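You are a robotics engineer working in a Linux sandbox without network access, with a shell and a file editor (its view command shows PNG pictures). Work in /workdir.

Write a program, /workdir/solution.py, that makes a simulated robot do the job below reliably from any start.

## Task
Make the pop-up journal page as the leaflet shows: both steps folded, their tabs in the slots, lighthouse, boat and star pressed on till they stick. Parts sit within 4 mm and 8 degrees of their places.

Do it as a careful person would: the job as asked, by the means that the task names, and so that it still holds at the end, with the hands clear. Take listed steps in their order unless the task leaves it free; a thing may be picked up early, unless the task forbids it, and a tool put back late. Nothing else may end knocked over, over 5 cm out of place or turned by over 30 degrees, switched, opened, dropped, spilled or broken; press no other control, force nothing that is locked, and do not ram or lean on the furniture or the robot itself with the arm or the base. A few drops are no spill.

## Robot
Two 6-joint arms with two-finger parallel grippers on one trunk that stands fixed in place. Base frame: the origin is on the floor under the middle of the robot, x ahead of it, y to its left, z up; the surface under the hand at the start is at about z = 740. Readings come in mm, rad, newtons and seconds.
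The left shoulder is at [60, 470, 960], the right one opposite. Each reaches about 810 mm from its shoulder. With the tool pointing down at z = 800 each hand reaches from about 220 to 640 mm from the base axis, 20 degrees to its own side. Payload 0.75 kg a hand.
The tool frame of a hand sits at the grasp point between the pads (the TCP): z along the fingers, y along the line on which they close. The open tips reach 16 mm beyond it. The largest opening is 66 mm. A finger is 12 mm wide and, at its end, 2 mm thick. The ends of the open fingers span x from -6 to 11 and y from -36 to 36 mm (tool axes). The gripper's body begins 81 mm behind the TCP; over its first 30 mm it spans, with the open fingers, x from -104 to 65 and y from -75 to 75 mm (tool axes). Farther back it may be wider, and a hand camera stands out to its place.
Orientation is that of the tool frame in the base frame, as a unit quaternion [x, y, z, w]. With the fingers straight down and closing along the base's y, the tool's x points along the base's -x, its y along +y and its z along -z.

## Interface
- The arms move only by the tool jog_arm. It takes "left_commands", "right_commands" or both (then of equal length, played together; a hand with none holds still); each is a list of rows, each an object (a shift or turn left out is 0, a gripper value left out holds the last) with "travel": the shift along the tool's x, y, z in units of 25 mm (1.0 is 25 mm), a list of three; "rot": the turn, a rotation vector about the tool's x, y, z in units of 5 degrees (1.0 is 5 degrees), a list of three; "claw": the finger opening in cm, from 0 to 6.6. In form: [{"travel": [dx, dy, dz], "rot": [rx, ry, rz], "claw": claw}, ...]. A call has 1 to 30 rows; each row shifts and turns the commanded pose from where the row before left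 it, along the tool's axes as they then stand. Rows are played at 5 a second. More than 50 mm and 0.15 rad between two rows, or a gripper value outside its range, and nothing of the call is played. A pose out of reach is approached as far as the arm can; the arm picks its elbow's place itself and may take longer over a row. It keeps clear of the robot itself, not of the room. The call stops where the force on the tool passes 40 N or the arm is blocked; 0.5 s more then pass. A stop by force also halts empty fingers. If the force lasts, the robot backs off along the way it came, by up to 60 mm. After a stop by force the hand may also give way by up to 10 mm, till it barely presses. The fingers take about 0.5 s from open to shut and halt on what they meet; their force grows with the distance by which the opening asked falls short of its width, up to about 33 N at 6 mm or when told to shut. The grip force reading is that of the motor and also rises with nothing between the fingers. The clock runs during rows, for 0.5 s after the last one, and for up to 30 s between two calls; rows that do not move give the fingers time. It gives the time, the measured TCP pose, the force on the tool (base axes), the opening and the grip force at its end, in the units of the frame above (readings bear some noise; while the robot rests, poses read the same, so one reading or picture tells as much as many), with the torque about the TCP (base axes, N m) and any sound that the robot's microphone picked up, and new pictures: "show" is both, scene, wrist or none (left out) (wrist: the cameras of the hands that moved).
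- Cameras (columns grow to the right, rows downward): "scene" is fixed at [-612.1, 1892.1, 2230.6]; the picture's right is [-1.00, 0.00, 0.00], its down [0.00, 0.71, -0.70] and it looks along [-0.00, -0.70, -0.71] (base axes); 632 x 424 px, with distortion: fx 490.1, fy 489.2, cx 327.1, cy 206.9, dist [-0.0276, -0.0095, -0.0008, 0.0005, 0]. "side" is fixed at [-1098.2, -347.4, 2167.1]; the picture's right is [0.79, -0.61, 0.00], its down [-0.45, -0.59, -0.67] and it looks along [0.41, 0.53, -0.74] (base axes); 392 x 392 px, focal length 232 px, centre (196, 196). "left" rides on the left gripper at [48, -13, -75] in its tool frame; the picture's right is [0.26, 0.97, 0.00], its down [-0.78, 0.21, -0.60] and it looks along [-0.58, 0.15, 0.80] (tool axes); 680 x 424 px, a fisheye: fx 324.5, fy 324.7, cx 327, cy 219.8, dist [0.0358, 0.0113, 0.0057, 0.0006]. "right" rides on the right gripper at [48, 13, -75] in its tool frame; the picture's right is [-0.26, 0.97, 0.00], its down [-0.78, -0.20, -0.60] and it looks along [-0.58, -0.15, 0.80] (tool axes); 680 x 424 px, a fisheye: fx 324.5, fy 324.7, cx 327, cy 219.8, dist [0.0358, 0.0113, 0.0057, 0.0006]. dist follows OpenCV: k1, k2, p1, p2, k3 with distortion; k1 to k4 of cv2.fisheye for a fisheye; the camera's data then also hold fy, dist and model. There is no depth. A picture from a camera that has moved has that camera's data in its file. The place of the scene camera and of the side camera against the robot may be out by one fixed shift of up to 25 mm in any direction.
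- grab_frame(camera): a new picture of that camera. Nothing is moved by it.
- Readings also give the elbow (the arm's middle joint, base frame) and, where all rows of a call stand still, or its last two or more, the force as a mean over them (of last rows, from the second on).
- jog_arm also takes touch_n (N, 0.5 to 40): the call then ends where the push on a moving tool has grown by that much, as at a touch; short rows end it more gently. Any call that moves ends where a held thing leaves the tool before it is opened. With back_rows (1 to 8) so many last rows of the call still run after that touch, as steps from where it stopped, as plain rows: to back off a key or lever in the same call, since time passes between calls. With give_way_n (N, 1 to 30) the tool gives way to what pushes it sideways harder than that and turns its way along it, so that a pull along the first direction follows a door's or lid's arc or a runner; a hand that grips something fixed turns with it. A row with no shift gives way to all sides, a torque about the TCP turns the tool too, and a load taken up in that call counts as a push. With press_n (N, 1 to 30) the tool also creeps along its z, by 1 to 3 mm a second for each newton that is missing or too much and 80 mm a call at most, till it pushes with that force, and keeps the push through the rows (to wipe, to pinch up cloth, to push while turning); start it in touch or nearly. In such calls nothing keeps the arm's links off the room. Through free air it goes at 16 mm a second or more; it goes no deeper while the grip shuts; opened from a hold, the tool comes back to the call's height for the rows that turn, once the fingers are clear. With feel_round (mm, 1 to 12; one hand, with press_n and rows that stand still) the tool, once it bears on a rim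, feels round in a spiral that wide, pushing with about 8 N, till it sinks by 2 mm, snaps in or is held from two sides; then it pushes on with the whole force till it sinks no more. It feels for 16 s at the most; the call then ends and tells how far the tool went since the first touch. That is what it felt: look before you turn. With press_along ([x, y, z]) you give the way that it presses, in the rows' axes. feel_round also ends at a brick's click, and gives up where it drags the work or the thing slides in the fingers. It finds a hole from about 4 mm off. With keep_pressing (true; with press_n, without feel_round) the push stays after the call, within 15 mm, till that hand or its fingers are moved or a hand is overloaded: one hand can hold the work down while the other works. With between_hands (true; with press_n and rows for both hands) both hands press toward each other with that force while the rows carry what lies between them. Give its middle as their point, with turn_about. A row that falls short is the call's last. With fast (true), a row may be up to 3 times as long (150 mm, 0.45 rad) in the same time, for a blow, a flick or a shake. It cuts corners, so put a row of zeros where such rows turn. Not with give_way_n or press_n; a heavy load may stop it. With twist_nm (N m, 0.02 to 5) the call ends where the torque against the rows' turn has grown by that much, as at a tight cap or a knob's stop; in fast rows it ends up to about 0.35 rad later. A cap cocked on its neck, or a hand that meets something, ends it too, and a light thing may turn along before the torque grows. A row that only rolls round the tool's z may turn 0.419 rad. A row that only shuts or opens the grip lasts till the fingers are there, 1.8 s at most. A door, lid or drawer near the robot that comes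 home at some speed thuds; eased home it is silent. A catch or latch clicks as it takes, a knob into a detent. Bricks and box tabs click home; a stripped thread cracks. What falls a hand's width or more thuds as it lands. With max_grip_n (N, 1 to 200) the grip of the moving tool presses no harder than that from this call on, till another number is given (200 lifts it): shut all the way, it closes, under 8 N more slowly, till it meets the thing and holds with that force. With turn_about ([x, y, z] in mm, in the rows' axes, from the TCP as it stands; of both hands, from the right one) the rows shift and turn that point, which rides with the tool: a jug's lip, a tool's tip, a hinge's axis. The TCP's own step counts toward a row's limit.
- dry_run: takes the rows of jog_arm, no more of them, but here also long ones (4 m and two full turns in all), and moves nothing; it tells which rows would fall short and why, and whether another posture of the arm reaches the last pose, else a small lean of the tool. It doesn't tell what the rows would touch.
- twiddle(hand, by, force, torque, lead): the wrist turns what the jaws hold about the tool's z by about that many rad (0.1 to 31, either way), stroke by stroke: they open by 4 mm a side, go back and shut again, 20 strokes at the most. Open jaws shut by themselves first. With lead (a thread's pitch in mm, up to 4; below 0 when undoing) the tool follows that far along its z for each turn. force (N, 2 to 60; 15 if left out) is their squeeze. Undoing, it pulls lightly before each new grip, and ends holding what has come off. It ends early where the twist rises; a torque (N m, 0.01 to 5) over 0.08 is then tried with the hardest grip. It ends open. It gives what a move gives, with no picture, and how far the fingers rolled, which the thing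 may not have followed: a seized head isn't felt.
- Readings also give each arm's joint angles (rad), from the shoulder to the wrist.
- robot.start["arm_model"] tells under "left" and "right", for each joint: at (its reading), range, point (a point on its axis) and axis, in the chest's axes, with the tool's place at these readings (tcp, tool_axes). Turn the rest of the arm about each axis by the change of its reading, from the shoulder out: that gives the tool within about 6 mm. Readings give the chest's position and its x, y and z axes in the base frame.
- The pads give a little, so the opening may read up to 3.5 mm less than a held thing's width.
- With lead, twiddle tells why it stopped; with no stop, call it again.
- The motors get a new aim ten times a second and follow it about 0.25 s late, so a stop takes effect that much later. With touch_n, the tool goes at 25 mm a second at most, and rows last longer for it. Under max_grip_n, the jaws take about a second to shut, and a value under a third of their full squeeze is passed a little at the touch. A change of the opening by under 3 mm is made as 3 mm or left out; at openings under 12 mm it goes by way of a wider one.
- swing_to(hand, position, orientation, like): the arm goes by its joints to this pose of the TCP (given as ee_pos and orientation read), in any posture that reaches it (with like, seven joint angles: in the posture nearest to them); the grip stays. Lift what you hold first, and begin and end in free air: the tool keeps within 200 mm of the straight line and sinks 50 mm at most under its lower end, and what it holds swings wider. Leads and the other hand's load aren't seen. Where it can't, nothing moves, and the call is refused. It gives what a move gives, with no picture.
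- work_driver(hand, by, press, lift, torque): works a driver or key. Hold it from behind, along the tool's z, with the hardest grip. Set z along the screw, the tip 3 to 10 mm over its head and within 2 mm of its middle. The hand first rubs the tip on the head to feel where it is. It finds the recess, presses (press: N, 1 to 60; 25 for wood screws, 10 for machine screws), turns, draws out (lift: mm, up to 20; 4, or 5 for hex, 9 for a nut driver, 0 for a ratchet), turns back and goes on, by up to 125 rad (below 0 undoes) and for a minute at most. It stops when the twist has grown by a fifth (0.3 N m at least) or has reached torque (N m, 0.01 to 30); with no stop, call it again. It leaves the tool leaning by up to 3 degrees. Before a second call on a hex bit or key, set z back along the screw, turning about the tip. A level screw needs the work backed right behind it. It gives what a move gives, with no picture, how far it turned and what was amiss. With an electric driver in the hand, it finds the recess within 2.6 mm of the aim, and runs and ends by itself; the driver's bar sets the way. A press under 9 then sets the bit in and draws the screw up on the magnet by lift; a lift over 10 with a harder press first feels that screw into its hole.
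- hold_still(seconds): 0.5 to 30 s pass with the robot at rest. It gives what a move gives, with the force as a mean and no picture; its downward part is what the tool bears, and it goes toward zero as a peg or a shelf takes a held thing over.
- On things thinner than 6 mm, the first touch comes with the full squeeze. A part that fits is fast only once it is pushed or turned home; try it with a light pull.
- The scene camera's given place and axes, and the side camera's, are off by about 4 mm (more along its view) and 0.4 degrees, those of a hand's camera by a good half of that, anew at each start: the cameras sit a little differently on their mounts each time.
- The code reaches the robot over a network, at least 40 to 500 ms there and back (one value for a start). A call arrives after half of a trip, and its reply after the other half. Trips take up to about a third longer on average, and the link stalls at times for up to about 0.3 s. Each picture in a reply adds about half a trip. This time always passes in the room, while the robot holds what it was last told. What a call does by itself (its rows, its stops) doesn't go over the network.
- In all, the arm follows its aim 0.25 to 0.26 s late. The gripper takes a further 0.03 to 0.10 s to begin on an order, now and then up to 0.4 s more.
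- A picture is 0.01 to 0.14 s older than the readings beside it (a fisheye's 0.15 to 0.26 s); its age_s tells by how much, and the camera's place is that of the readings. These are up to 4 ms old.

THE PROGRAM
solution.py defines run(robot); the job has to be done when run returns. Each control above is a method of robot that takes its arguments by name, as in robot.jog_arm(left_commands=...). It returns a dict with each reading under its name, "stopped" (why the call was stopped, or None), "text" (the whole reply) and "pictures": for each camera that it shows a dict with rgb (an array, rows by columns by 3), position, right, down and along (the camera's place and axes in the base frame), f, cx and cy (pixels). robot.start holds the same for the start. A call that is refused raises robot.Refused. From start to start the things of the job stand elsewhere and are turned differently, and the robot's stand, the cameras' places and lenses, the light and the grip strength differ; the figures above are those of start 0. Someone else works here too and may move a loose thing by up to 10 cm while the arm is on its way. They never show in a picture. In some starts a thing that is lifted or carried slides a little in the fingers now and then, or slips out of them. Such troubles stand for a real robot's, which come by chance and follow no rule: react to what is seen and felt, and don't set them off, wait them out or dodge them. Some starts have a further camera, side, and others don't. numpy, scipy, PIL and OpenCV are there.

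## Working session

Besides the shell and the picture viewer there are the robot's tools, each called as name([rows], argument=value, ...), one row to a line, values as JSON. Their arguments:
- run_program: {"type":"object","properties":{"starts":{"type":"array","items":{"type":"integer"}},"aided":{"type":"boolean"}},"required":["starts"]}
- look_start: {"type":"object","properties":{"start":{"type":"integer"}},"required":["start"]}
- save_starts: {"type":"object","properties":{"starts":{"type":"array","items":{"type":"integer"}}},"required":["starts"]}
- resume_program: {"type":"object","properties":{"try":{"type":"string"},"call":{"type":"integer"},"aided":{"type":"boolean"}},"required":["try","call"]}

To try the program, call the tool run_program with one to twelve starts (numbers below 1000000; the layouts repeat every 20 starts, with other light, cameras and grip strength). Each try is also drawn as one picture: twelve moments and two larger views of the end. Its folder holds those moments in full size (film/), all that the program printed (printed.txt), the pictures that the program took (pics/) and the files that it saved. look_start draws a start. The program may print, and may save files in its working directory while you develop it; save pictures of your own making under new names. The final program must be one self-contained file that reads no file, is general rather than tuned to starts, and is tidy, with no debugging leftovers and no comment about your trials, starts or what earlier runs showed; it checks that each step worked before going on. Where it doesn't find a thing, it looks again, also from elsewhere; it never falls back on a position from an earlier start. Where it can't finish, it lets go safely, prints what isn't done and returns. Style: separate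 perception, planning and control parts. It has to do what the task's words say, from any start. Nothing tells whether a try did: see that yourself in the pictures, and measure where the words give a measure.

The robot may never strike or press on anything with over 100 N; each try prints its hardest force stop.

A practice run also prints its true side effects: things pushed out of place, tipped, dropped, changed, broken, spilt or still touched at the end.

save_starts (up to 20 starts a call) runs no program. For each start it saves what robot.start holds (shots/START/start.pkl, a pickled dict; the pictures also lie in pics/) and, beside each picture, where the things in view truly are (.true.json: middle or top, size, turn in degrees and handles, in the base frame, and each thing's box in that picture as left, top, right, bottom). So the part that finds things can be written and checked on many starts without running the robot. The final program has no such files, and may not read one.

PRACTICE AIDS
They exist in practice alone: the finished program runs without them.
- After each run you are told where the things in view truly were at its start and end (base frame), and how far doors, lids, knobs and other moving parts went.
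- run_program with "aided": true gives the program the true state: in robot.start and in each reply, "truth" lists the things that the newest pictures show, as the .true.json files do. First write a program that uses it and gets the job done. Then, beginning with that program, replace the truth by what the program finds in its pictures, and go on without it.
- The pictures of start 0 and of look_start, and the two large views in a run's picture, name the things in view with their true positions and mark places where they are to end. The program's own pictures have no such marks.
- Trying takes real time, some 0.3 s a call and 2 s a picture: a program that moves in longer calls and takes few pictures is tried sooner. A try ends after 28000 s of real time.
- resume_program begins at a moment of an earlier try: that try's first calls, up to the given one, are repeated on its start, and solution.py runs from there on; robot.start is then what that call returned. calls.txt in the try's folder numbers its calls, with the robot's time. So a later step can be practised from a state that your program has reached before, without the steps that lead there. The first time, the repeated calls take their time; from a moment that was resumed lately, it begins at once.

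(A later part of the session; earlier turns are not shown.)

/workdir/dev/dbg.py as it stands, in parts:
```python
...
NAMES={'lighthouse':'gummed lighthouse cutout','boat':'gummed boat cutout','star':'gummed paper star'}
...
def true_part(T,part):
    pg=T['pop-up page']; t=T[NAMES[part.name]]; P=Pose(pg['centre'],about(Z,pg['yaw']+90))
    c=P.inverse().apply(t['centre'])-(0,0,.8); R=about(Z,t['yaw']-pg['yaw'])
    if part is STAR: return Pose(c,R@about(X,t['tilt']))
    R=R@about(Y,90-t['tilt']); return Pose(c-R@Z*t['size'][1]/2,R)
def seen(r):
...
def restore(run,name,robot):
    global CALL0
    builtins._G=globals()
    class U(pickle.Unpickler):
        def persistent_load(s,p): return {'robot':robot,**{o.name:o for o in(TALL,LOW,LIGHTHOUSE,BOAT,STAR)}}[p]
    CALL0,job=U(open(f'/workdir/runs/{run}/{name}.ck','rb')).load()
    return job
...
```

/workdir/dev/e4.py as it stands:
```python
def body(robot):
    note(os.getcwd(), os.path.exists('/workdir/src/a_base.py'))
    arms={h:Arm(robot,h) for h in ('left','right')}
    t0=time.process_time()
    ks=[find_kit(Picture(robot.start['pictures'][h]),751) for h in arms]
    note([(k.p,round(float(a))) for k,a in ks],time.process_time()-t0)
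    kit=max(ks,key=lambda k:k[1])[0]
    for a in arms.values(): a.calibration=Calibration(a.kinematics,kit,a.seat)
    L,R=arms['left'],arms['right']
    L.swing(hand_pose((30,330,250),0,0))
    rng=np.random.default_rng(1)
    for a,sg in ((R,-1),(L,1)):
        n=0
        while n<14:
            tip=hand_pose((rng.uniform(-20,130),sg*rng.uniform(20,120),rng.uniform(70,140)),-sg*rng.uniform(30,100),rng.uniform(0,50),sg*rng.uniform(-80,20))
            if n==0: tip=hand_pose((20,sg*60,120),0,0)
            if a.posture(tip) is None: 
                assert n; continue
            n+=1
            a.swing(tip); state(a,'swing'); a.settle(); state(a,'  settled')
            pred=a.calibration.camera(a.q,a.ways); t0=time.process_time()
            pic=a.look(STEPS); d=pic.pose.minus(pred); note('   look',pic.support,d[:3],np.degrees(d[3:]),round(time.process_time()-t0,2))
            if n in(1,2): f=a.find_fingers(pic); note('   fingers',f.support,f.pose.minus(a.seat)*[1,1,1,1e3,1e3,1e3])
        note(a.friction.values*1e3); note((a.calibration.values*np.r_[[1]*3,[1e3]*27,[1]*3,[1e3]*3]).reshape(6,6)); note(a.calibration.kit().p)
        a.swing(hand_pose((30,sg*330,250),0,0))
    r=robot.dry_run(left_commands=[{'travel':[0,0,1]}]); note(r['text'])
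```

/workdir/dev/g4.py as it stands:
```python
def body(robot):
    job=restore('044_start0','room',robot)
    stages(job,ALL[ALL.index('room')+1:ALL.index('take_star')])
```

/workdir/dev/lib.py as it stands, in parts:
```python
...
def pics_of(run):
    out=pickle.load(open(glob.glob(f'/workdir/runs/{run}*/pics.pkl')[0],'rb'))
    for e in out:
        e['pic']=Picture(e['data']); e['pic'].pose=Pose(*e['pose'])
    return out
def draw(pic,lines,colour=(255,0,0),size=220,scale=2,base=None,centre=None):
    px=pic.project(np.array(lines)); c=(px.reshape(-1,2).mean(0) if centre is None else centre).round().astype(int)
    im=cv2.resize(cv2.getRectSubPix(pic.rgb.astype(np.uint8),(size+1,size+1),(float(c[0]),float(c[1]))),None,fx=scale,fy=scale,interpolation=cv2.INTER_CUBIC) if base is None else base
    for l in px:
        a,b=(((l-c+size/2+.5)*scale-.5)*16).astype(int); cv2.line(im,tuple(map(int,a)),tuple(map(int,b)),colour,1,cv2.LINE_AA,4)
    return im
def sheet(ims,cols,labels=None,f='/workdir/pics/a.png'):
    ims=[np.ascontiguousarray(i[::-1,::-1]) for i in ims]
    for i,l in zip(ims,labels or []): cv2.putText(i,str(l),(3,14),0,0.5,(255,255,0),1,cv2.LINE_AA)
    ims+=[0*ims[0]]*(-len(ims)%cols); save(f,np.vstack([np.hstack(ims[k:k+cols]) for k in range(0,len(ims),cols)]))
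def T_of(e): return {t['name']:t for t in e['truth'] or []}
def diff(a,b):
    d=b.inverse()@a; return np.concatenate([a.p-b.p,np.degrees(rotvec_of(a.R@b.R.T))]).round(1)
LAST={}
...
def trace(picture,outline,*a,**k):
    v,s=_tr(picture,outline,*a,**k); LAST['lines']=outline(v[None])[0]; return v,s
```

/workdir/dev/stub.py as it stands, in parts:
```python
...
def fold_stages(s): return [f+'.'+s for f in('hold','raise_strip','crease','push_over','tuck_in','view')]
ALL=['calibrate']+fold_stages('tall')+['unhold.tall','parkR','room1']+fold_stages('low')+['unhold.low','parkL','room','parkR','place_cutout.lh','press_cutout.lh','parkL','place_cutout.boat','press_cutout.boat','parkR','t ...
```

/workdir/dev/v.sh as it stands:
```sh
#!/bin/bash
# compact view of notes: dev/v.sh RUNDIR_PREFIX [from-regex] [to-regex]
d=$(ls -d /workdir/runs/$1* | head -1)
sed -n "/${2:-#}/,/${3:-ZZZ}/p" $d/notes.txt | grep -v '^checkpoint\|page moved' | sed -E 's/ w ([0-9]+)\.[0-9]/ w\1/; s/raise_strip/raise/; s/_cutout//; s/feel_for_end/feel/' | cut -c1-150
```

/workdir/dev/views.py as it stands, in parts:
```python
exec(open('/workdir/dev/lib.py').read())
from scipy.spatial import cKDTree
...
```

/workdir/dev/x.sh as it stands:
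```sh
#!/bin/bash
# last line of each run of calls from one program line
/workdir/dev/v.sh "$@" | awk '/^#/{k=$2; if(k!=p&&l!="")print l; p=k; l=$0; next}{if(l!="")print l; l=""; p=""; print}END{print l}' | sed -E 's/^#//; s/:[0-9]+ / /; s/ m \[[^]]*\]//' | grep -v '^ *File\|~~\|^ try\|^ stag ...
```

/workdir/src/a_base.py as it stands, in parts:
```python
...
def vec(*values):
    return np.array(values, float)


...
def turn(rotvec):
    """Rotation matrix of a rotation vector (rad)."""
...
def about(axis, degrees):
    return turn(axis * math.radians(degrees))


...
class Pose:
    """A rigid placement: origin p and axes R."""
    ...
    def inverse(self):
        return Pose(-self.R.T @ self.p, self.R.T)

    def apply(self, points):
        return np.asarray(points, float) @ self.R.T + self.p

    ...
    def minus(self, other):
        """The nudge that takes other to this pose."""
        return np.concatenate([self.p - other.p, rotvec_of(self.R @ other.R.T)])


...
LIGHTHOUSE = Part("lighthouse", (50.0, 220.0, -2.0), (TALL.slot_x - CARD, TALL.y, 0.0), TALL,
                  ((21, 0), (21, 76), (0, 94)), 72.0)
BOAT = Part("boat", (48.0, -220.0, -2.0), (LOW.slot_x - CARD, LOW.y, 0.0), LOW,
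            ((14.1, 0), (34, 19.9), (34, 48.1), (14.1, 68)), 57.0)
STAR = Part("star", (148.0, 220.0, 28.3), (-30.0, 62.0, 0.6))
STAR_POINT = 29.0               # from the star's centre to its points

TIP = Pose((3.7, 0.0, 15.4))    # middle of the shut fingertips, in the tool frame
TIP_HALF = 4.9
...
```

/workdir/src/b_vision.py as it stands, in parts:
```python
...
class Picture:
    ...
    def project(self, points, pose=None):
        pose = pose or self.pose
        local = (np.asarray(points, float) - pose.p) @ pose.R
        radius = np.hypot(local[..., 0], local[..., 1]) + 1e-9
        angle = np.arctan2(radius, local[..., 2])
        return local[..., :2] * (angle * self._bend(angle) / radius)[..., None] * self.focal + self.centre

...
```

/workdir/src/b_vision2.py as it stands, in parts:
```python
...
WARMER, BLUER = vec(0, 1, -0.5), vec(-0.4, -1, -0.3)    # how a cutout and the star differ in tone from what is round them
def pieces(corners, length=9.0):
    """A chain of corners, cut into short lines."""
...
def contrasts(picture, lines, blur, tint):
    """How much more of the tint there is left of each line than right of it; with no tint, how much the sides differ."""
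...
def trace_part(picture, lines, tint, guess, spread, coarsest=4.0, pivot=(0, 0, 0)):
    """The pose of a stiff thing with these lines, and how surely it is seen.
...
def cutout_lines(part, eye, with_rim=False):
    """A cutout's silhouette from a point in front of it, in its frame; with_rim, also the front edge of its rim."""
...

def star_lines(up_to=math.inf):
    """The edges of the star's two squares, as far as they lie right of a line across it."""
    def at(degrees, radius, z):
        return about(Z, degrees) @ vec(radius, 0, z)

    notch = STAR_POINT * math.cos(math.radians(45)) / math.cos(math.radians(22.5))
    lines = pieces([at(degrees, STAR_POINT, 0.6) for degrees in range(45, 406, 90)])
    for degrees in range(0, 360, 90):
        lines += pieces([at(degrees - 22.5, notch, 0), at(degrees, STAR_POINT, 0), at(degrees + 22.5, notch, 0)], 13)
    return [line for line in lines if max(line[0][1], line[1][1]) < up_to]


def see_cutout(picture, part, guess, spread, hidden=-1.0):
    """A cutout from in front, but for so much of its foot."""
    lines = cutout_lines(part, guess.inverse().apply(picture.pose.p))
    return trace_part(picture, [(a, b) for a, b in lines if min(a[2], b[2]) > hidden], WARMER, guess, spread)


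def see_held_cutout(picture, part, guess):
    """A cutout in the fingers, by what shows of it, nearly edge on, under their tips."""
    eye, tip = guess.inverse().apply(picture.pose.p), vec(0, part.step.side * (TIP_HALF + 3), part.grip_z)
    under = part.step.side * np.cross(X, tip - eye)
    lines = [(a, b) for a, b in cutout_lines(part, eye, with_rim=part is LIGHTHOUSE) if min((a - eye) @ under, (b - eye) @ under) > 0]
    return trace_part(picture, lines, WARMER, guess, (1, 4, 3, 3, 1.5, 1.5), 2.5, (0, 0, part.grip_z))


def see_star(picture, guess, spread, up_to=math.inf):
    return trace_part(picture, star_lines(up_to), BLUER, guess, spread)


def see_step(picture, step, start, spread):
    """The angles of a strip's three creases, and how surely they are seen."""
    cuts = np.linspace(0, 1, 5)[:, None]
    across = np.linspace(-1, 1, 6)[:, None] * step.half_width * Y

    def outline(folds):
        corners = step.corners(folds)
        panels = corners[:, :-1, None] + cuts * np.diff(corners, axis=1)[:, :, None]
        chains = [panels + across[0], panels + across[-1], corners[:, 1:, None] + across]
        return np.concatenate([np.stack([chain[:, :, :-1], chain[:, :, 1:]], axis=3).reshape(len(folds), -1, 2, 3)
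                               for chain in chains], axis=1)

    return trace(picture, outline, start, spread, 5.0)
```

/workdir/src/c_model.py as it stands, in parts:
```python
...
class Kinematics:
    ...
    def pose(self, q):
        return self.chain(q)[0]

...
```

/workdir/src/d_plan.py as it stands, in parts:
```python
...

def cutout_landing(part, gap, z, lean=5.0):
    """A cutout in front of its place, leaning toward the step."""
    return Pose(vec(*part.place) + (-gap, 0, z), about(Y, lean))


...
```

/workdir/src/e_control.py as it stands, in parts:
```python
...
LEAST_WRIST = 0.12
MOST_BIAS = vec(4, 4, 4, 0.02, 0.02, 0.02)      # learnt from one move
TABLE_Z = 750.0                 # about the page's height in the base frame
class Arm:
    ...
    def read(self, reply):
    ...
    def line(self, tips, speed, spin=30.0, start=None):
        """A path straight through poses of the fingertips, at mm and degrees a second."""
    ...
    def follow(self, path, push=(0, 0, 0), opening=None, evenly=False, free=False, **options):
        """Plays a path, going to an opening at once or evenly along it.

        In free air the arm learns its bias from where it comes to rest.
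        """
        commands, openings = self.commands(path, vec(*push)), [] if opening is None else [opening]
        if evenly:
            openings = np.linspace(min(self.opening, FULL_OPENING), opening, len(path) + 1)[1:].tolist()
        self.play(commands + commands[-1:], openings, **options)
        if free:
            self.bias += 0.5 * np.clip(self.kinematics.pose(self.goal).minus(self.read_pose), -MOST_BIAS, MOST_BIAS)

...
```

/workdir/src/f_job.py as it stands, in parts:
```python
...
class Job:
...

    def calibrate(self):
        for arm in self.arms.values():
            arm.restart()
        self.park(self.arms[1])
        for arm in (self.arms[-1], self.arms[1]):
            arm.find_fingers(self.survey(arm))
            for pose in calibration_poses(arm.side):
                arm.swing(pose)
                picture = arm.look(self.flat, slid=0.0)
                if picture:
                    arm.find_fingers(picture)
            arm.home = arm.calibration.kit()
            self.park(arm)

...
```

```bash
cd /workdir; dev/x.sh 052 | cut -c1-120
```

```text
196 r [31 -332 252] w66 pg298,30,-3
198 hold r [-24 -88 73] w66 pg298,30,-3 [-9.7 220.8 -1.6] yaw 3.0 tilt 85 [84 95 85]
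199 hold r [-24 -88 73] w66 pg298,30,-3 [-9.7 220.8 -1.6] yaw 3.0 tilt 85 [84 95 85]
200 hold r [-19 -91 72] w0 pg298,30,-3 [-9.7 220.8 -1.6] yaw 3.0 tilt 85 [84 95 85]
201 hold r [-26 -88 13] w0 pg298,30,-3 [-9.7 220.8 -1.6] yaw 3.0 tilt 85 [84 95 85]
202 hold r [-27 -89 10] w0 pg298,30,-3 [-9.7 220.8 -1.6] yaw 3.0 tilt 85 [84 95 85]
203 hold r [-25 -89 4] w0 pg299,30,-3 [-10.7 220.7 -1.6] yaw 3.0 tilt 85 [84 95 85]
204 hold r [-24 -88 3] w0 pg299,30,-3 [-9.7 220.8 -1.6] yaw 3.0 tilt 85 [84 95 85]
206 find l [-57 219 103] w65 pg299,30,-3 [-9.7 220.8 -1.6] yaw 3.0 tilt 85 [84 95 85]
207 find l [-57 219 103] w65 pg299,30,-3 [-9.7 220.8 -1.6] yaw 3.0 tilt 85 [84 95 85]
expected [10.4 216.7 -1.8] true [-9.7 220.8 -1.6]
210 take l [10 218 105] w30 pg299,31,-3 [-9.6 219.8 -1.6] yaw 3.0 tilt 85 [84 95 85]
211 take l [11 217 70] w30 pg299,31,-3 [-9.6 219.8 -1.6] yaw 3.0 tilt 85 [84 95 85]
213 take l [10 217 70] w30 pg299,31,-3 [-9.6 219.8 -1.6] yaw 3.0 tilt 85 [84 95 85]
214 take l [10 216 70] w0 pg300,31,-3 [-10.5 219.8 -1.8] yaw 2.0 tilt 90 [84 95 85]
215 take l [10 216 71] w0 pg300,31,-3 [-10.5 219.8 -1.8] yaw 2.0 tilt 90 [84 95 85]
216 place l [11 217 96] w0 pg300,31,-3 [-9.5 219.8 23.2] yaw 3.0 tilt 90 [84 95 85]
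218 place l [23 57 130] w1 pg300,31,-3 [8.7 61.5 57.4] yaw 4.0 tilt 85 [84 95 85]
219 place l [23 57 130] w1 pg300,31,-3 [8.8 60.5 58.4] yaw 4.0 tilt 85 [84 95 85]
220 aim l [28 56 75] w1 pg300,31,-3 [22 56.5 2.4] yaw -1.0 tilt 85 [84 95 85]
221 aim l [27 57 74] w1 pg300,31,-3 [20.9 58.5 2.4] yaw -1.0 tilt 85 [84 95 85]
222 aim l [28 57 74] w1 pg300,31,-3 [20.9 58.5 2.4] yaw -1.0 tilt 85 [84 95 85]
held [20.8 58.9 3.6] 0.8613220890055212 [20.9 58.5 2.4]
223 tack l [31 57 72] w1 pg300,31,-3 [24.9 58.7 0.4] yaw -1.0 tilt 85 [84 95 85]
224 tack l [37 56 72] w1 pg300,31,-3 [30.2 57 0.5] yaw -1.0 tilt 84 [84 95 85]
225 tack l [39 56 72] w1 pg300,31,-4 [29.3 57.6 0.6] yaw 0.0 tilt 83 [84 95 85]
226 tack l [39 56 72] w1 pg301,31,-4 [28.3 57.5 0.6] yaw 0.0 tilt 83 [84 96 85]
227 tack l [39 56 72] w1 pg301,31,-4 [30.2 57.6 0.5] yaw 0.0 tilt 84 [84 96 84]
228 tack l [39 56 72] w6 pg301,31,-4 [27.6 58.6 0.8] yaw 0.0 tilt 81 [84 96 84]
229 tack l [37 59 59] w6 pg301,31,-4 [26.8 58.6 0.9] yaw 0.0 tilt 80 [84 96 84]
230 tack l [36 60 57] w24 pg301,31,-4 [26.8 58.6 0.9] yaw 0.0 tilt 80 [84 96 84]
231 tack l [39 57 110] w24 pg301,32,-4 [26.9 57.6 0.9] yaw 0.0 tilt 80 [84 96 84]
232 press l [54 58 106] w60 pg302,32,-4 [25.9 57.5 0.9] yaw 0.0 tilt 80 [84 96 84]
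233 press l [55 61 58] w60 pg302,32,-4 [25.9 57.5 0.9] yaw 0.0 tilt 80 [84 96 84]
236 press l [55 59 61] w60 pg302,32,-4 [25.9 57.5 0.9] yaw 0.0 tilt 80 [84 96 84]
237 press l [50 59 25] w60 pg302,32,-4 [26.9 57.6 0.9] yaw 0.0 tilt 80 [84 96 84]
238 press l [53 60 24] w40 pg302,32,-4 [30.4 58.4 0.2] yaw 0.0 tilt 88 [87 93 88]
239 press l [53 60 24] w40 pg302,32,-4 [30.4 58.4 0.2] yaw 0.0 tilt 88 [87 93 88]
240 press l [53 60 24] w40 pg301,32,-3 [31.4 57.8 0.2] yaw 0.0 tilt 88 [87 93 88]
241 press l [52 61 24] w40 pg301,32,-3 [31.4 57.8 0.2] yaw 0.0 tilt 88 [87 93 88]
242 press l [48 58 24] w60 pg301,32,-3 [31.4 57.8 0.2] yaw 0.0 tilt 88 [87 93 88]
243 press l [49 55 115] w60 pg301,32,-3 [31.4 57.8 0.2] yaw 0.0 tilt 88 [87 93 88]
244 unhold r [-22 -86 4] w0 pg301,32,-3 [31.4 57.8 0.2] yaw 0.0 tilt 88 [87 93 88]
245 unhold r [-26 -90 17] w0 pg301,32,-3 [31.4 57.8 0.2] yaw 0.0 tilt 88 [87 93 88]
247 l [31 329 254] w66 pg301,32,-3
249 hold l [-27 90 72] w66 pg301,32,-3 [11.6 -220.7 -1.8] yaw 3.0 tilt 90 [86 93 88]
250 hold l [-27 90 72] w66 pg301,32,-3 [11.6 -220.7 -1.8] yaw 3.0 tilt 90 [86 93 88]
251 hold l [-28 89 71] w0 pg301,32,-3 [11.6 -220.7 -1.8] yaw 3.0 tilt 90 [86 93 88]
252 hold l [-26 89 12] w0 pg301,32,-3 [11.6 -220.7 -1.8] yaw 3.0 tilt 90 [86 93 88]
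253 hold l [-24 90 4] w0 pg301,32,-3 [11.6 -220.7 -1.8] yaw 3.0 tilt 90 [86 93 88]
254 hold l [-24 89 3] w0 pg301,32,-3 [12.6 -220.6 -1.8] yaw 3.0 tilt 90 [86 93 88]
257 find r [-51 -226 105] w66 pg303,31,-3 [10.5 -219.8 -1.8] yaw 3.0 tilt 90 [86 93 88]
258 find r [-51 -226 104] w66 pg303,31,-3 [10.5 -219.8 -1.8] yaw 3.0 tilt 90
expected [11.5 -220.1 0.7] true [10.5 -219.8 -1.8]
261 take r [10 -221 93] w30 pg304,31,-3 [9.5 -219.8 -1.8] yaw 3.0 tilt 90
262 take r [13 -221 57] w30 pg304,31,-3 [9.5 -219.8 -1.8] yaw 3.0 tilt 90
264 take r [12 -221 59] w30 pg304,31,-3 [9.5 -219.8 -1.8] yaw 3.0 tilt 90
265 take r [13 -222 57] w1 pg304,30,-3 [9.2 -218.8 -1.8] yaw 3.0 tilt 93
266 take r [14 -222 57] w1 pg304,30,-3 [8.7 -218.8 -1.8] yaw 3.0 tilt 92
267 place r [13 -222 82] w1 pg304,30,-3 [5.5 -219 23.2] yaw 3.0 tilt 90
270 place r [7 -53 115] w1 pg305,30,-3 [-4.3 -50.1 55.3] yaw -1.0 tilt 85
272 place r [6 -54 113] w1 pg305,30,-3 [-5.3 -51.1 54.3] yaw -1.0 tilt 85 [86 93 88]
273 aim r [13 -54 59] w1 pg305,30,-3 [7.8 -52.5 0.3] yaw -1.0 tilt 85 [86 93 88]
276 aim r [14 -54 60] w1 pg306,30,-3 [7.7 -51.5 1.3] yaw -1.0 tilt 85 [86 93 88]
277 aim r [14 -54 60] w1 pg306,30,-3 [7.7 -51.5 1.3] yaw -1.0 tilt 85 [86 93 88]
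held [7.4 -52.1 6 ] 1.0 [7.7 -51.5 1.3]
278 aim r [16 -53 59] w1 pg306,30,-3 [11.3 -50.4 0.3] yaw 0.0 tilt 86 [86 93 88]
286 aim r [13 -52 59] w1 pg306,30,-3 [11.1 -50.4 0.2] yaw -1.0 tilt 89 [86 93 88]
287 aim r [13 -52 59] w1 pg306,30,-3 [11.1 -50.4 0.2] yaw -1.0 tilt 89 [86 93 88]
held [10.3 -51.1 5.2] 0.9354194793230863 [11.1 -50.4 0.2]
288 aim r [13 -52 59] w1 pg306,30,-3 [11.5 -50.4 0.2] yaw -1.0 tilt 88 [86 93 88]
296 aim r [13 -51 59] w1 pg306,30,-3 [10.4 -49.5 0.2] yaw 0.0 tilt 88 [86 93 88]
297 aim r [13 -52 59] w1 pg306,30,-3 [10.4 -49.5 0.2] yaw 0.0 tilt 88 [86 93 88]
held [12.2 -49.9 6.1] 0.902444595756013 [10.4 -49.5 0.2]
298 tack r [17 -51 58] w1 pg306,30,-3 [10.5 -49.4 0.5] yaw 2.0 tilt 83 [86 93 88]
299 tack r [21 -50 58] w1 pg306,30,-3 [10.7 -49.4 0.7] yaw 2.0 tilt 80 [86 93 88]
300 tack r [21 -50 57] w1 pg306,30,-3 [10.1 -49.4 0.8] yaw 2.0 tilt 79 [86 93 88]
301 tack r [22 -50 57] w1 pg306,30,-3 [10.1 -49.4 0.8] yaw 2.0 tilt 79 [86 93 88]
302 tack r [21 -50 57] w1 pg306,30,-3 [10.7 -49.4 0.7] yaw 2.0 tilt 80 [85 93 88]
303 tack r [11 -53 39] w6 pg306,30,-3 [9.6 -49.5 0.3] yaw 2.0 tilt 85 [85 93 88]
304 tack r [8 -59 27] w6 pg306,30,-3 [9.1 -48.6 0.2] yaw 2.0 tilt 91 [86 94 88]
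305 tack r [4 -59 27] w23 pg307,30,-3 [7 -49 0.1] yaw -2.0 tilt 77 [79 101 80]
306 tack r [8 -57 75] w24 pg307,30,-3 [5.2 -49 0.9] yaw 0.0 tilt 63 [79 101 80]
307 press r [31 -57 74] w65 pg307,30,-3 [5.2 -49 0.9] yaw 0.0 tilt 63 [79 101 80]
308 press r [40 -55 38] w65 pg307,30,-3 [5.2 -49.7 1 ] yaw 0.0 tilt 53 [68 112 69] click, click, click
316 press r [44 -52 43] w65 pg307,29,-3 [5.1 -48.7 1 ] yaw 0.0 tilt 53 [67 112 69]
317 press r [53 -52 23] w66 pg307,29,-3 [-2.8 -48.5 0.7] yaw 0.0 tilt 18 [35 150 17]
318 press r [44 -53 17] w0 pg307,29,-3 [-23 -45.3 1.3] yaw -2.0 tilt 10 [34 154 12]
319 press r [44 -53 17] w0 pg308,29,-3 [-24 -45.4 1.3] yaw -2.0 tilt 10 [34 154 11]
320 press r [43 -52 17] w0 pg308,29,-3 [-25 -45.5 1.3] yaw -2.0 tilt 10 [34 153 14]
321 press r [42 -52 18] w0 pg308,29,-3 [-25.9 -46.1 0.7] yaw -1.0 tilt 11 [34 152 16]
322 press r [38 -50 17] w65 pg308,29,-3 [-26.9 -45.3 1.1] yaw 1.0 tilt 12 [2 160 30]
323 press r [42 -51 107] w65 pg308,29,-3 [-27.5 -46.7 1.2] yaw 0.0 tilt 0 [2 93 32]
324 unhold l [-20 87 5] w0 pg308,29,-3 [-27.5 -46.7 1.2] yaw 0.0 tilt 0 [2 93 32]
325 unhold l [-25 90 18] w0 pg308,29,-3 [-27.5 -46.7 1.2] yaw 0.0 tilt 0 [2 93 32]
327 r [35 -328 253] w65 pg308,29,-3
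```

```bash
cd /workdir && cat > /tmp/u.py <<'E'
exec(open('/workdir/dev/lib.py').read())
np.set_printoptions(precision=1)
P={r:{e['n']:e for e in pics_of(r)} for r in('044','051','052')}
T=T_of(P['052'][258])
for e in P['052'].values():
    for n,t in T_of(e).items(): T[n]=t
for n in NAMES.values(): print(T[n])
ims=[];lab=[]
for r,n,part,sz in(('044',238,BOAT,200),('052',258,BOAT,200),('052',277,BOAT,200),('052',207,LIGHTHOUSE,200),('044',278,STAR,200),('052',222,LIGHTHOUSE,200)):
    e=P[r][n]; pic=e['pic']; t=true_part(T_of(e),part)
    if n in(207,238,278):
        t,_=see_cutout(pic,part,Pose({207:(10.4,216.7,-1.8),238:(3.2,-218,0.7)}[n]),(6,6,1.5,1,5,5),10) if part is not STAR else trace_part(pic,star_lines(),None,t,(6,6,1.5,1,1,6))
    L=t.apply(np.array(star_lines() if part is STAR else cutout_lines(part,t.inverse().apply(pic.pose.p))))
    c=pic.project(L).reshape(-1,2).mean(0)
    ims.append(draw(pic,L[::2],size=sz,scale=2,centre=c)); lab.append(n)
sheet(ims,3,lab)
class R: pass
for ck in('calibrate','hold.tall','tuck_in.tall','tuck_in.low','room','press_cutout.boat'):
    try:
        j=restore('044_start0',ck,R()); print(ck,[(a.bias*(1,1,1,1e3,1e3,1e3)) for a in j.arms.values()])
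    except Exception as ex: print(ck,ex)
E
python3 /tmp/u.py
```

```text
{'name': 'gummed lighthouse cutout', 'centre': [341.0, 85.0, 798.0], 'size': [42.0, 94.0, 2.0], 'yaw': -93.0, 'tilt': 88, 'foot_top_z': [751.0, 845.0]}
{'name': 'gummed boat cutout', 'centre': [315.0, -20.0, 785.0], 'size': [68.0, 68.0, 2.0], 'yaw': -93.0, 'tilt': 88, 'foot_top_z': [751.0, 819.0]}
{'name': 'gummed paper star', 'centre': [402.0, 251.0, 779.0], 'size': [58.0, 58.0, 1.0], 'yaw': -90.0, 'tilt': 0, 'foot_top_z': [778.0, 780.0]}
calibrate [Errno 2] No such file or directory: '/workdir/runs/044_start0/calibrate.ck'
hold.tall [Errno 2] No such file or directory: '/workdir/runs/044_start0/hold.tall.ck'
tuck_in.tall [Errno 2] No such file or directory: '/workdir/runs/044_start0/tuck_in.tall.ck'
tuck_in.low [array([-0.9, -2.3, -1.1, -3. ,  4.1, -0.5]), array([-1.5, -0.8, -0.1, -3.4,  5.1, -6.4])]
room [array([-1.4, -2.2, -2.8, -4.2, 11.6,  0.7]), array([-0.4, -0.2,  2.6,  1.1, -0.9, -4.9])]
press_cutout.boat [array([ -2. ,  -1. ,  -1.2, -10.1,   4.2,   2.3]), array([ 1. , -1.7,  0. , -9.8,  0.7, -7.7])]
```

View /workdir/pics/a.png

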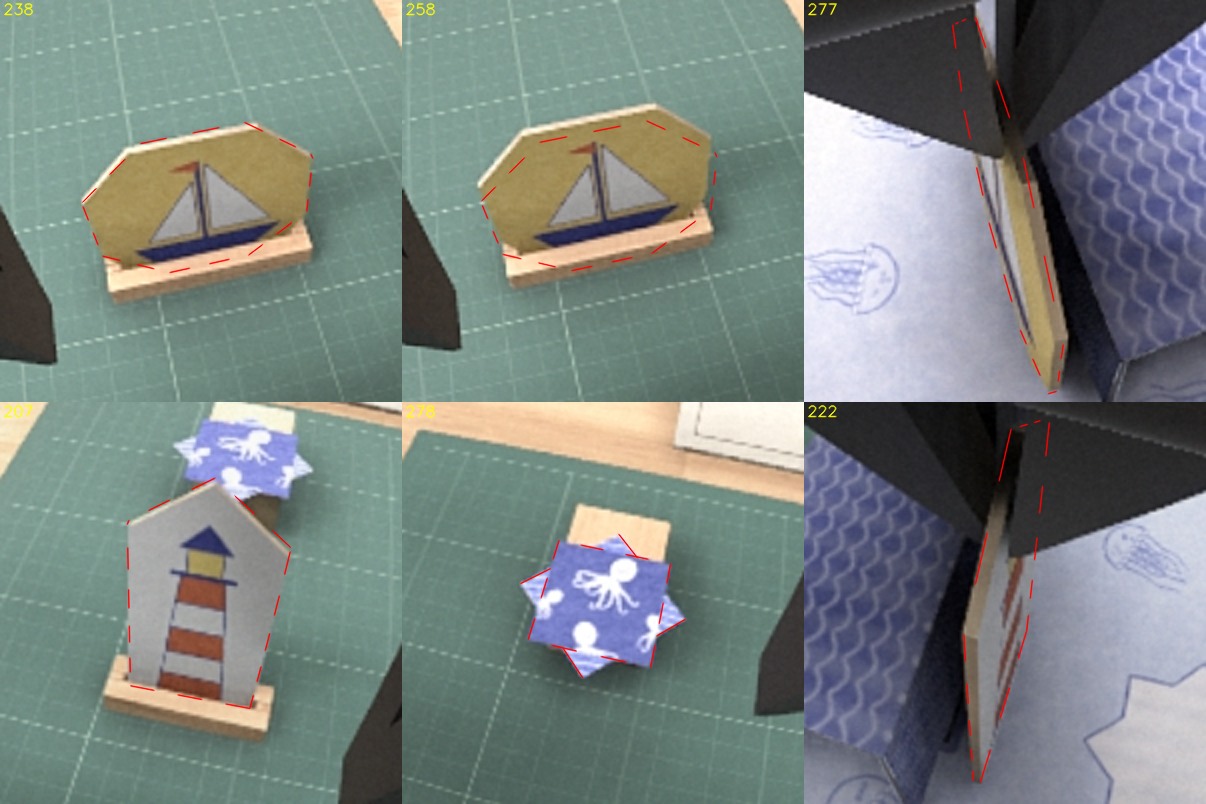

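```bash
cd /workdir && cat > /tmp/u.py <<'E'
exec(open('/workdir/dev/lib.py').read())
np.set_printoptions(precision=1)
import dataclasses
P={r:{e['n']:e for e in pics_of(r)} for r in('044','051','052')}
def score(pic,L,tint):
    L=L[None]; w=np.linalg.norm(np.diff(pic.project(L[0]),axis=1)[:,0],axis=1)+8
    return float(np.arcsinh(contrasts(pic,L,1.2,tint)[0]/0.1)@w/w.sum())
for a in (14.1,15.3,16.5,17.5,18.5,20):
    part=dataclasses.replace(BOAT,profile=((a,0),(34,34-a),(34,34+a),(a,68)))
    out=[]
    for r,n,kind in(('044',238,'home'),('052',258,'home'),('051',296,'on'),('052',277,'held'),('044',255,'held'),('044',250,'held')):
        e=P[r][n]; pic=e['pic']; t=true_part(T_of(e),BOAT)
        if n==238: t=Pose((3.2,-218,0.7))
        f,sh=see_held_cutout(pic,part,t) if kind=='held' else see_cutout(pic,part,t,(6,6,4,1,5,5),10 if kind=='home' else -1)
        out.append('%s %.2f'%(diff(f,t)[:3],score(pic,LAST['lines'],WARMER)))
    print(a,*out,sep=' | ')
E
python3 /tmp/u.py
```

```text
14.1 | [1.6 0.3 0.4] 1.59 | [4.2 0.3 2.2] 1.58 | [-1.2 -0.4  2.8] 1.34 | [-0.3 -0.7  1.7] 1.20 | [-1.9 -1.6 -0.1] 1.20 | [-0.7 -2.   0.7] 1.35
15.3 | [ 1.4  0.3 -1. ] 1.61 | [4.1 0.2 0.9] 1.58 | [-0.5 -0.4  1.5] 1.47 | [-0.3  0.8  0.6] 1.20 | [-1.6 -0.3 -1.5] 1.20 | [-0.4 -0.4 -0.9] 1.34
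16.5 | [ 1.   0.  -2.3] 1.61 | [ 3.   0.1 -0.8] 1.59 | [ 0.1 -0.4  0.2] 1.53 | [-0.3  1.4 -0.8] 1.21 | [-1.7  0.  -1.2] 1.20 | [-0.5 -0.3 -0.4] 1.34
17.5 | [ 2.2  0.2 -2.9] 1.59 | [ 3.2  0.3 -1.7] 1.57 | [ 0.7 -0.5 -0.8] 1.54 | [-0.2  1.5 -0.5] 1.21 | [-1.4  0.3 -2.5] 1.19 | [-0.5 -0.  -0.3] 1.33
18.5 | [ 2.1  0.4 -4. ] 1.59 | [ 4.1  0.2 -2. ] 1.56 | [ 1.2 -0.5 -1.8] 1.53 | [-0.2  2.3 -0.2] 1.19 | [-1.5  0.4 -1.5] 1.18 | [-0.3  0.4 -1.1] 1.32
20 | [ 0.1  0.4 -5.7] 1.65 | [ 2.3  0.4 -3.7] 1.62 | [ 2.1 -0.5 -3.3] 1.43 | [-0.1  2.7 -1.2] 1.17 | [-1.3  0.9 -2.5] 1.15 | [-0.4  1.1 -1.1] 1.33
```

```bash
cd /workdir && python3 - <<'E'
def sub(f,a,b,new):
    s=open(f).read(); i=s.index(a); j=s.index(b,i) if b else len(s); open(f,'w').write(s[:i]+new+s[j:])
def rep(f,a,b):
    s=open(f).read(); assert a in s,a; open(f,'w').write(s.replace(a,b))
rep('src/a_base.py','((14.1, 0), (34, 19.9), (34, 48.1), (14.1, 68))','((16.7, 0), (34, 17.3), (34, 50.7), (16.7, 68))')
rep('src/a_base.py',"STAR_POINT = 29.0               # from the star's centre to its points\n","STAR_POINT = 29.0               # from the star's centre to its points\nSTAR_BENDS = 10.0               # ... and to the two lines along x at which it bends\n")
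sub('src/b_vision2.py','def star_lines','def see_cutout','''def star_lines(up_to):
    """The edges of the star's two squares, as far as they lie right of a line across it."""
    def at(degrees, radius, z):
        return about(Z, degrees) @ vec(radius, 0, z)

    notch = STAR_POINT * math.cos(math.radians(45)) / math.cos(math.radians(22.5))
    lines = pieces([at(degrees, STAR_POINT, 0.6) for degrees in range(45, 406, 90)], 11)
    for degrees in range(0, 360, 90):
        lines += pieces([at(degrees - 22.5, notch, 0), at(degrees, STAR_POINT, 0), at(degrees + 22.5, notch, 0)], 13)
    return np.array([line for line in lines if max(line[0][1], line[1][1]) < up_to])


''')
sub('src/b_vision2.py','def see_star','def see_step','''def see_star(picture, guess, spread, bend=(0, 0.1), up_to=math.inf, tint=BLUER):
    """The star's pose if it were stretched out from its far point along its middle third, and how surely it is seen.

    The guess is good to about spread; the far third droops by bend: so many degrees, give or take so many.
    """
    lines, point = star_lines(up_to) + STAR_POINT * Y, guess @ Pose(-STAR_POINT * Y)
    far = np.minimum(lines[..., 1], STAR_POINT - STAR_BENDS).reshape(-1, 1)

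    def outline(values):
        droop = np.radians(values[:, None, 6:])
        bent = lines.reshape(-1, 3) + far * ((np.cos(droop) - 1) * Y + np.sin(droop) * Z)
        turns = Rotation.from_rotvec(values[:, 3:6], degrees=True).as_matrix()
        return point.apply(bent @ turns.transpose(0, 2, 1) + values[:, None, :3]).reshape(-1, *lines.shape)

    values, share = trace(picture, outline, (0,) * 6 + bend[:1], spread + bend[1:], 4.0, tint)
    return point @ Pose(values[:3], turn(np.radians(values[3:6]))) @ Pose(STAR_POINT * Y), share


''')
rep('src/e_control.py',"MOST_BIAS = vec(4, 4, 4, 0.02, 0.02, 0.02)      # learnt from one move","MOST_BIAS = vec(5, 5, 5, 0.025, 0.025, 0.025)")
rep('src/e_control.py',"            self.bias += 0.5 * np.clip(self.kinematics.pose(self.goal).minus(self.read_pose), -MOST_BIAS, MOST_BIAS)",
"            miss = np.clip(self.kinematics.pose(self.goal).minus(self.read_pose), -MOST_BIAS, MOST_BIAS)\n            self.bias = np.clip(self.bias + 0.5 * miss, -MOST_BIAS, MOST_BIAS)")
rep('src/d_plan.py',"def cutout_landing(part, gap, z, lean=5.0):\n    \"\"\"A cutout in front of its place, leaning toward the step.\"\"\"\n    return Pose(vec(*part.place) + (-gap, 0, z), about(Y, lean))",
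'''def cutout_landing(part, face_lean, back_off=0.0, z=0.0):
    """A cutout in front of its place, leaning on the top edge of a face that itself leans by so much."""
    lean = face_lean + 5.0
    gap = part.step.height * (math.tan(math.radians(lean)) - math.tan(math.radians(face_lean)))
    return Pose(vec(*part.place) + (-gap - back_off, 0, z), about(Y, lean))''')
E
cat > /tmp/u.py <<'E'
exec(open('/workdir/dev/lib.py').read())
np.set_printoptions(precision=1)
P={r:{e['n']:e for e in pics_of(r)} for r in('044','049','051')}
ims=[];lab=[]
for r,n,kind in(('044',278,'home'),('051',349,'home'),('051',366,'air'),('051',374,'air'),('051',397,'air'),('051',418,'air'),('051',376,'laid'),('051',399,'laid'),('051',421,'laid'),('051',440,'laid'),('051',458,'flat'),('049',330,'flat')):
    e=P[r][n]; pic=e['pic']; t=true_part(T_of(e),STAR)
    if kind=='laid': g=Pose(STAR.place,about(X,3))@Pose((0,0,1.5))
    else: g=t@Pose((3,-3,0),about(Z,3))
    sp={'home':(6,6,2,1,1,6),'air':(4,4,3,4,2,4),'laid':(4,4,.3,5,2,4),'flat':(4,4,.3,.5,.5,5)}[kind]
    f,sh=see_star(pic,g,sp,{'laid':(20,6),'air':(0,4)}.get(kind,(0,.1)),11 if kind=='laid' else 22 if kind=='air' else 99,None if kind=='home' else BLUER)
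    print(r,n,kind,f.p,t.p,diff(f,t)[3:],round(sh,2))
    ims.append(draw(pic,LAST['lines'],size=150)); lab.append(n)
sheet(ims,4,lab)
E
python3 /tmp/u.py
```

```text
044 278 home [ 88.4 224.6  30.1] [ 96.3 226.3  28.2] [ 0.  -0.6  0.4] 0.96
051 349 home [ 83.2 225.5  30. ] [ 83.3 228.4  28.2] [ 0.1 -0.4  0.2] 0.96
051 366 air [-27.6  53.7  37.1] [-28.8  54.1  38.2] [-1.6  0.2  0.6] 0.82
051 374 air [-30.2  51.2  26. ] [-30.7  52.   26.2] [-1.3  0.1 -0.1] 0.86
051 397 air [-30.   51.6  25.9] [-30.7  52.   27.2] [-1.9  0.3  0.7] 0.82
051 418 air [-29.5  52.5  26.5] [-29.7  52.1  27.2] [-2.   0.6  0.5] 0.86
051 376 laid [-33.2  61.6   2. ] [-32.3  59.9   9.2] [-6.3  3.9  2.4] 0.87
051 399 laid [-31.2  63.4   0.3] [-30.3  61.    7.2] [-1.7  2.3  0.7] 0.88
051 421 laid [-32.2  65.6   1.5] [-31.5  64.    8.2] [-1.6  2.5  0.8] 0.88
051 440 laid [-32.3  63.8   0.8] [-31.3  61.4   8.2] [-0.4  2.8  0.9] 0.88
051 458 flat [-31.3  64.1   2.2] [-31.4  64.4   2.2] [-0.  0.  0.] 0.83
049 330 flat [-31.4  66.9   1.1] [-32.7  66.9   1.2] [-0.   0.1 -0.4] 0.88
```

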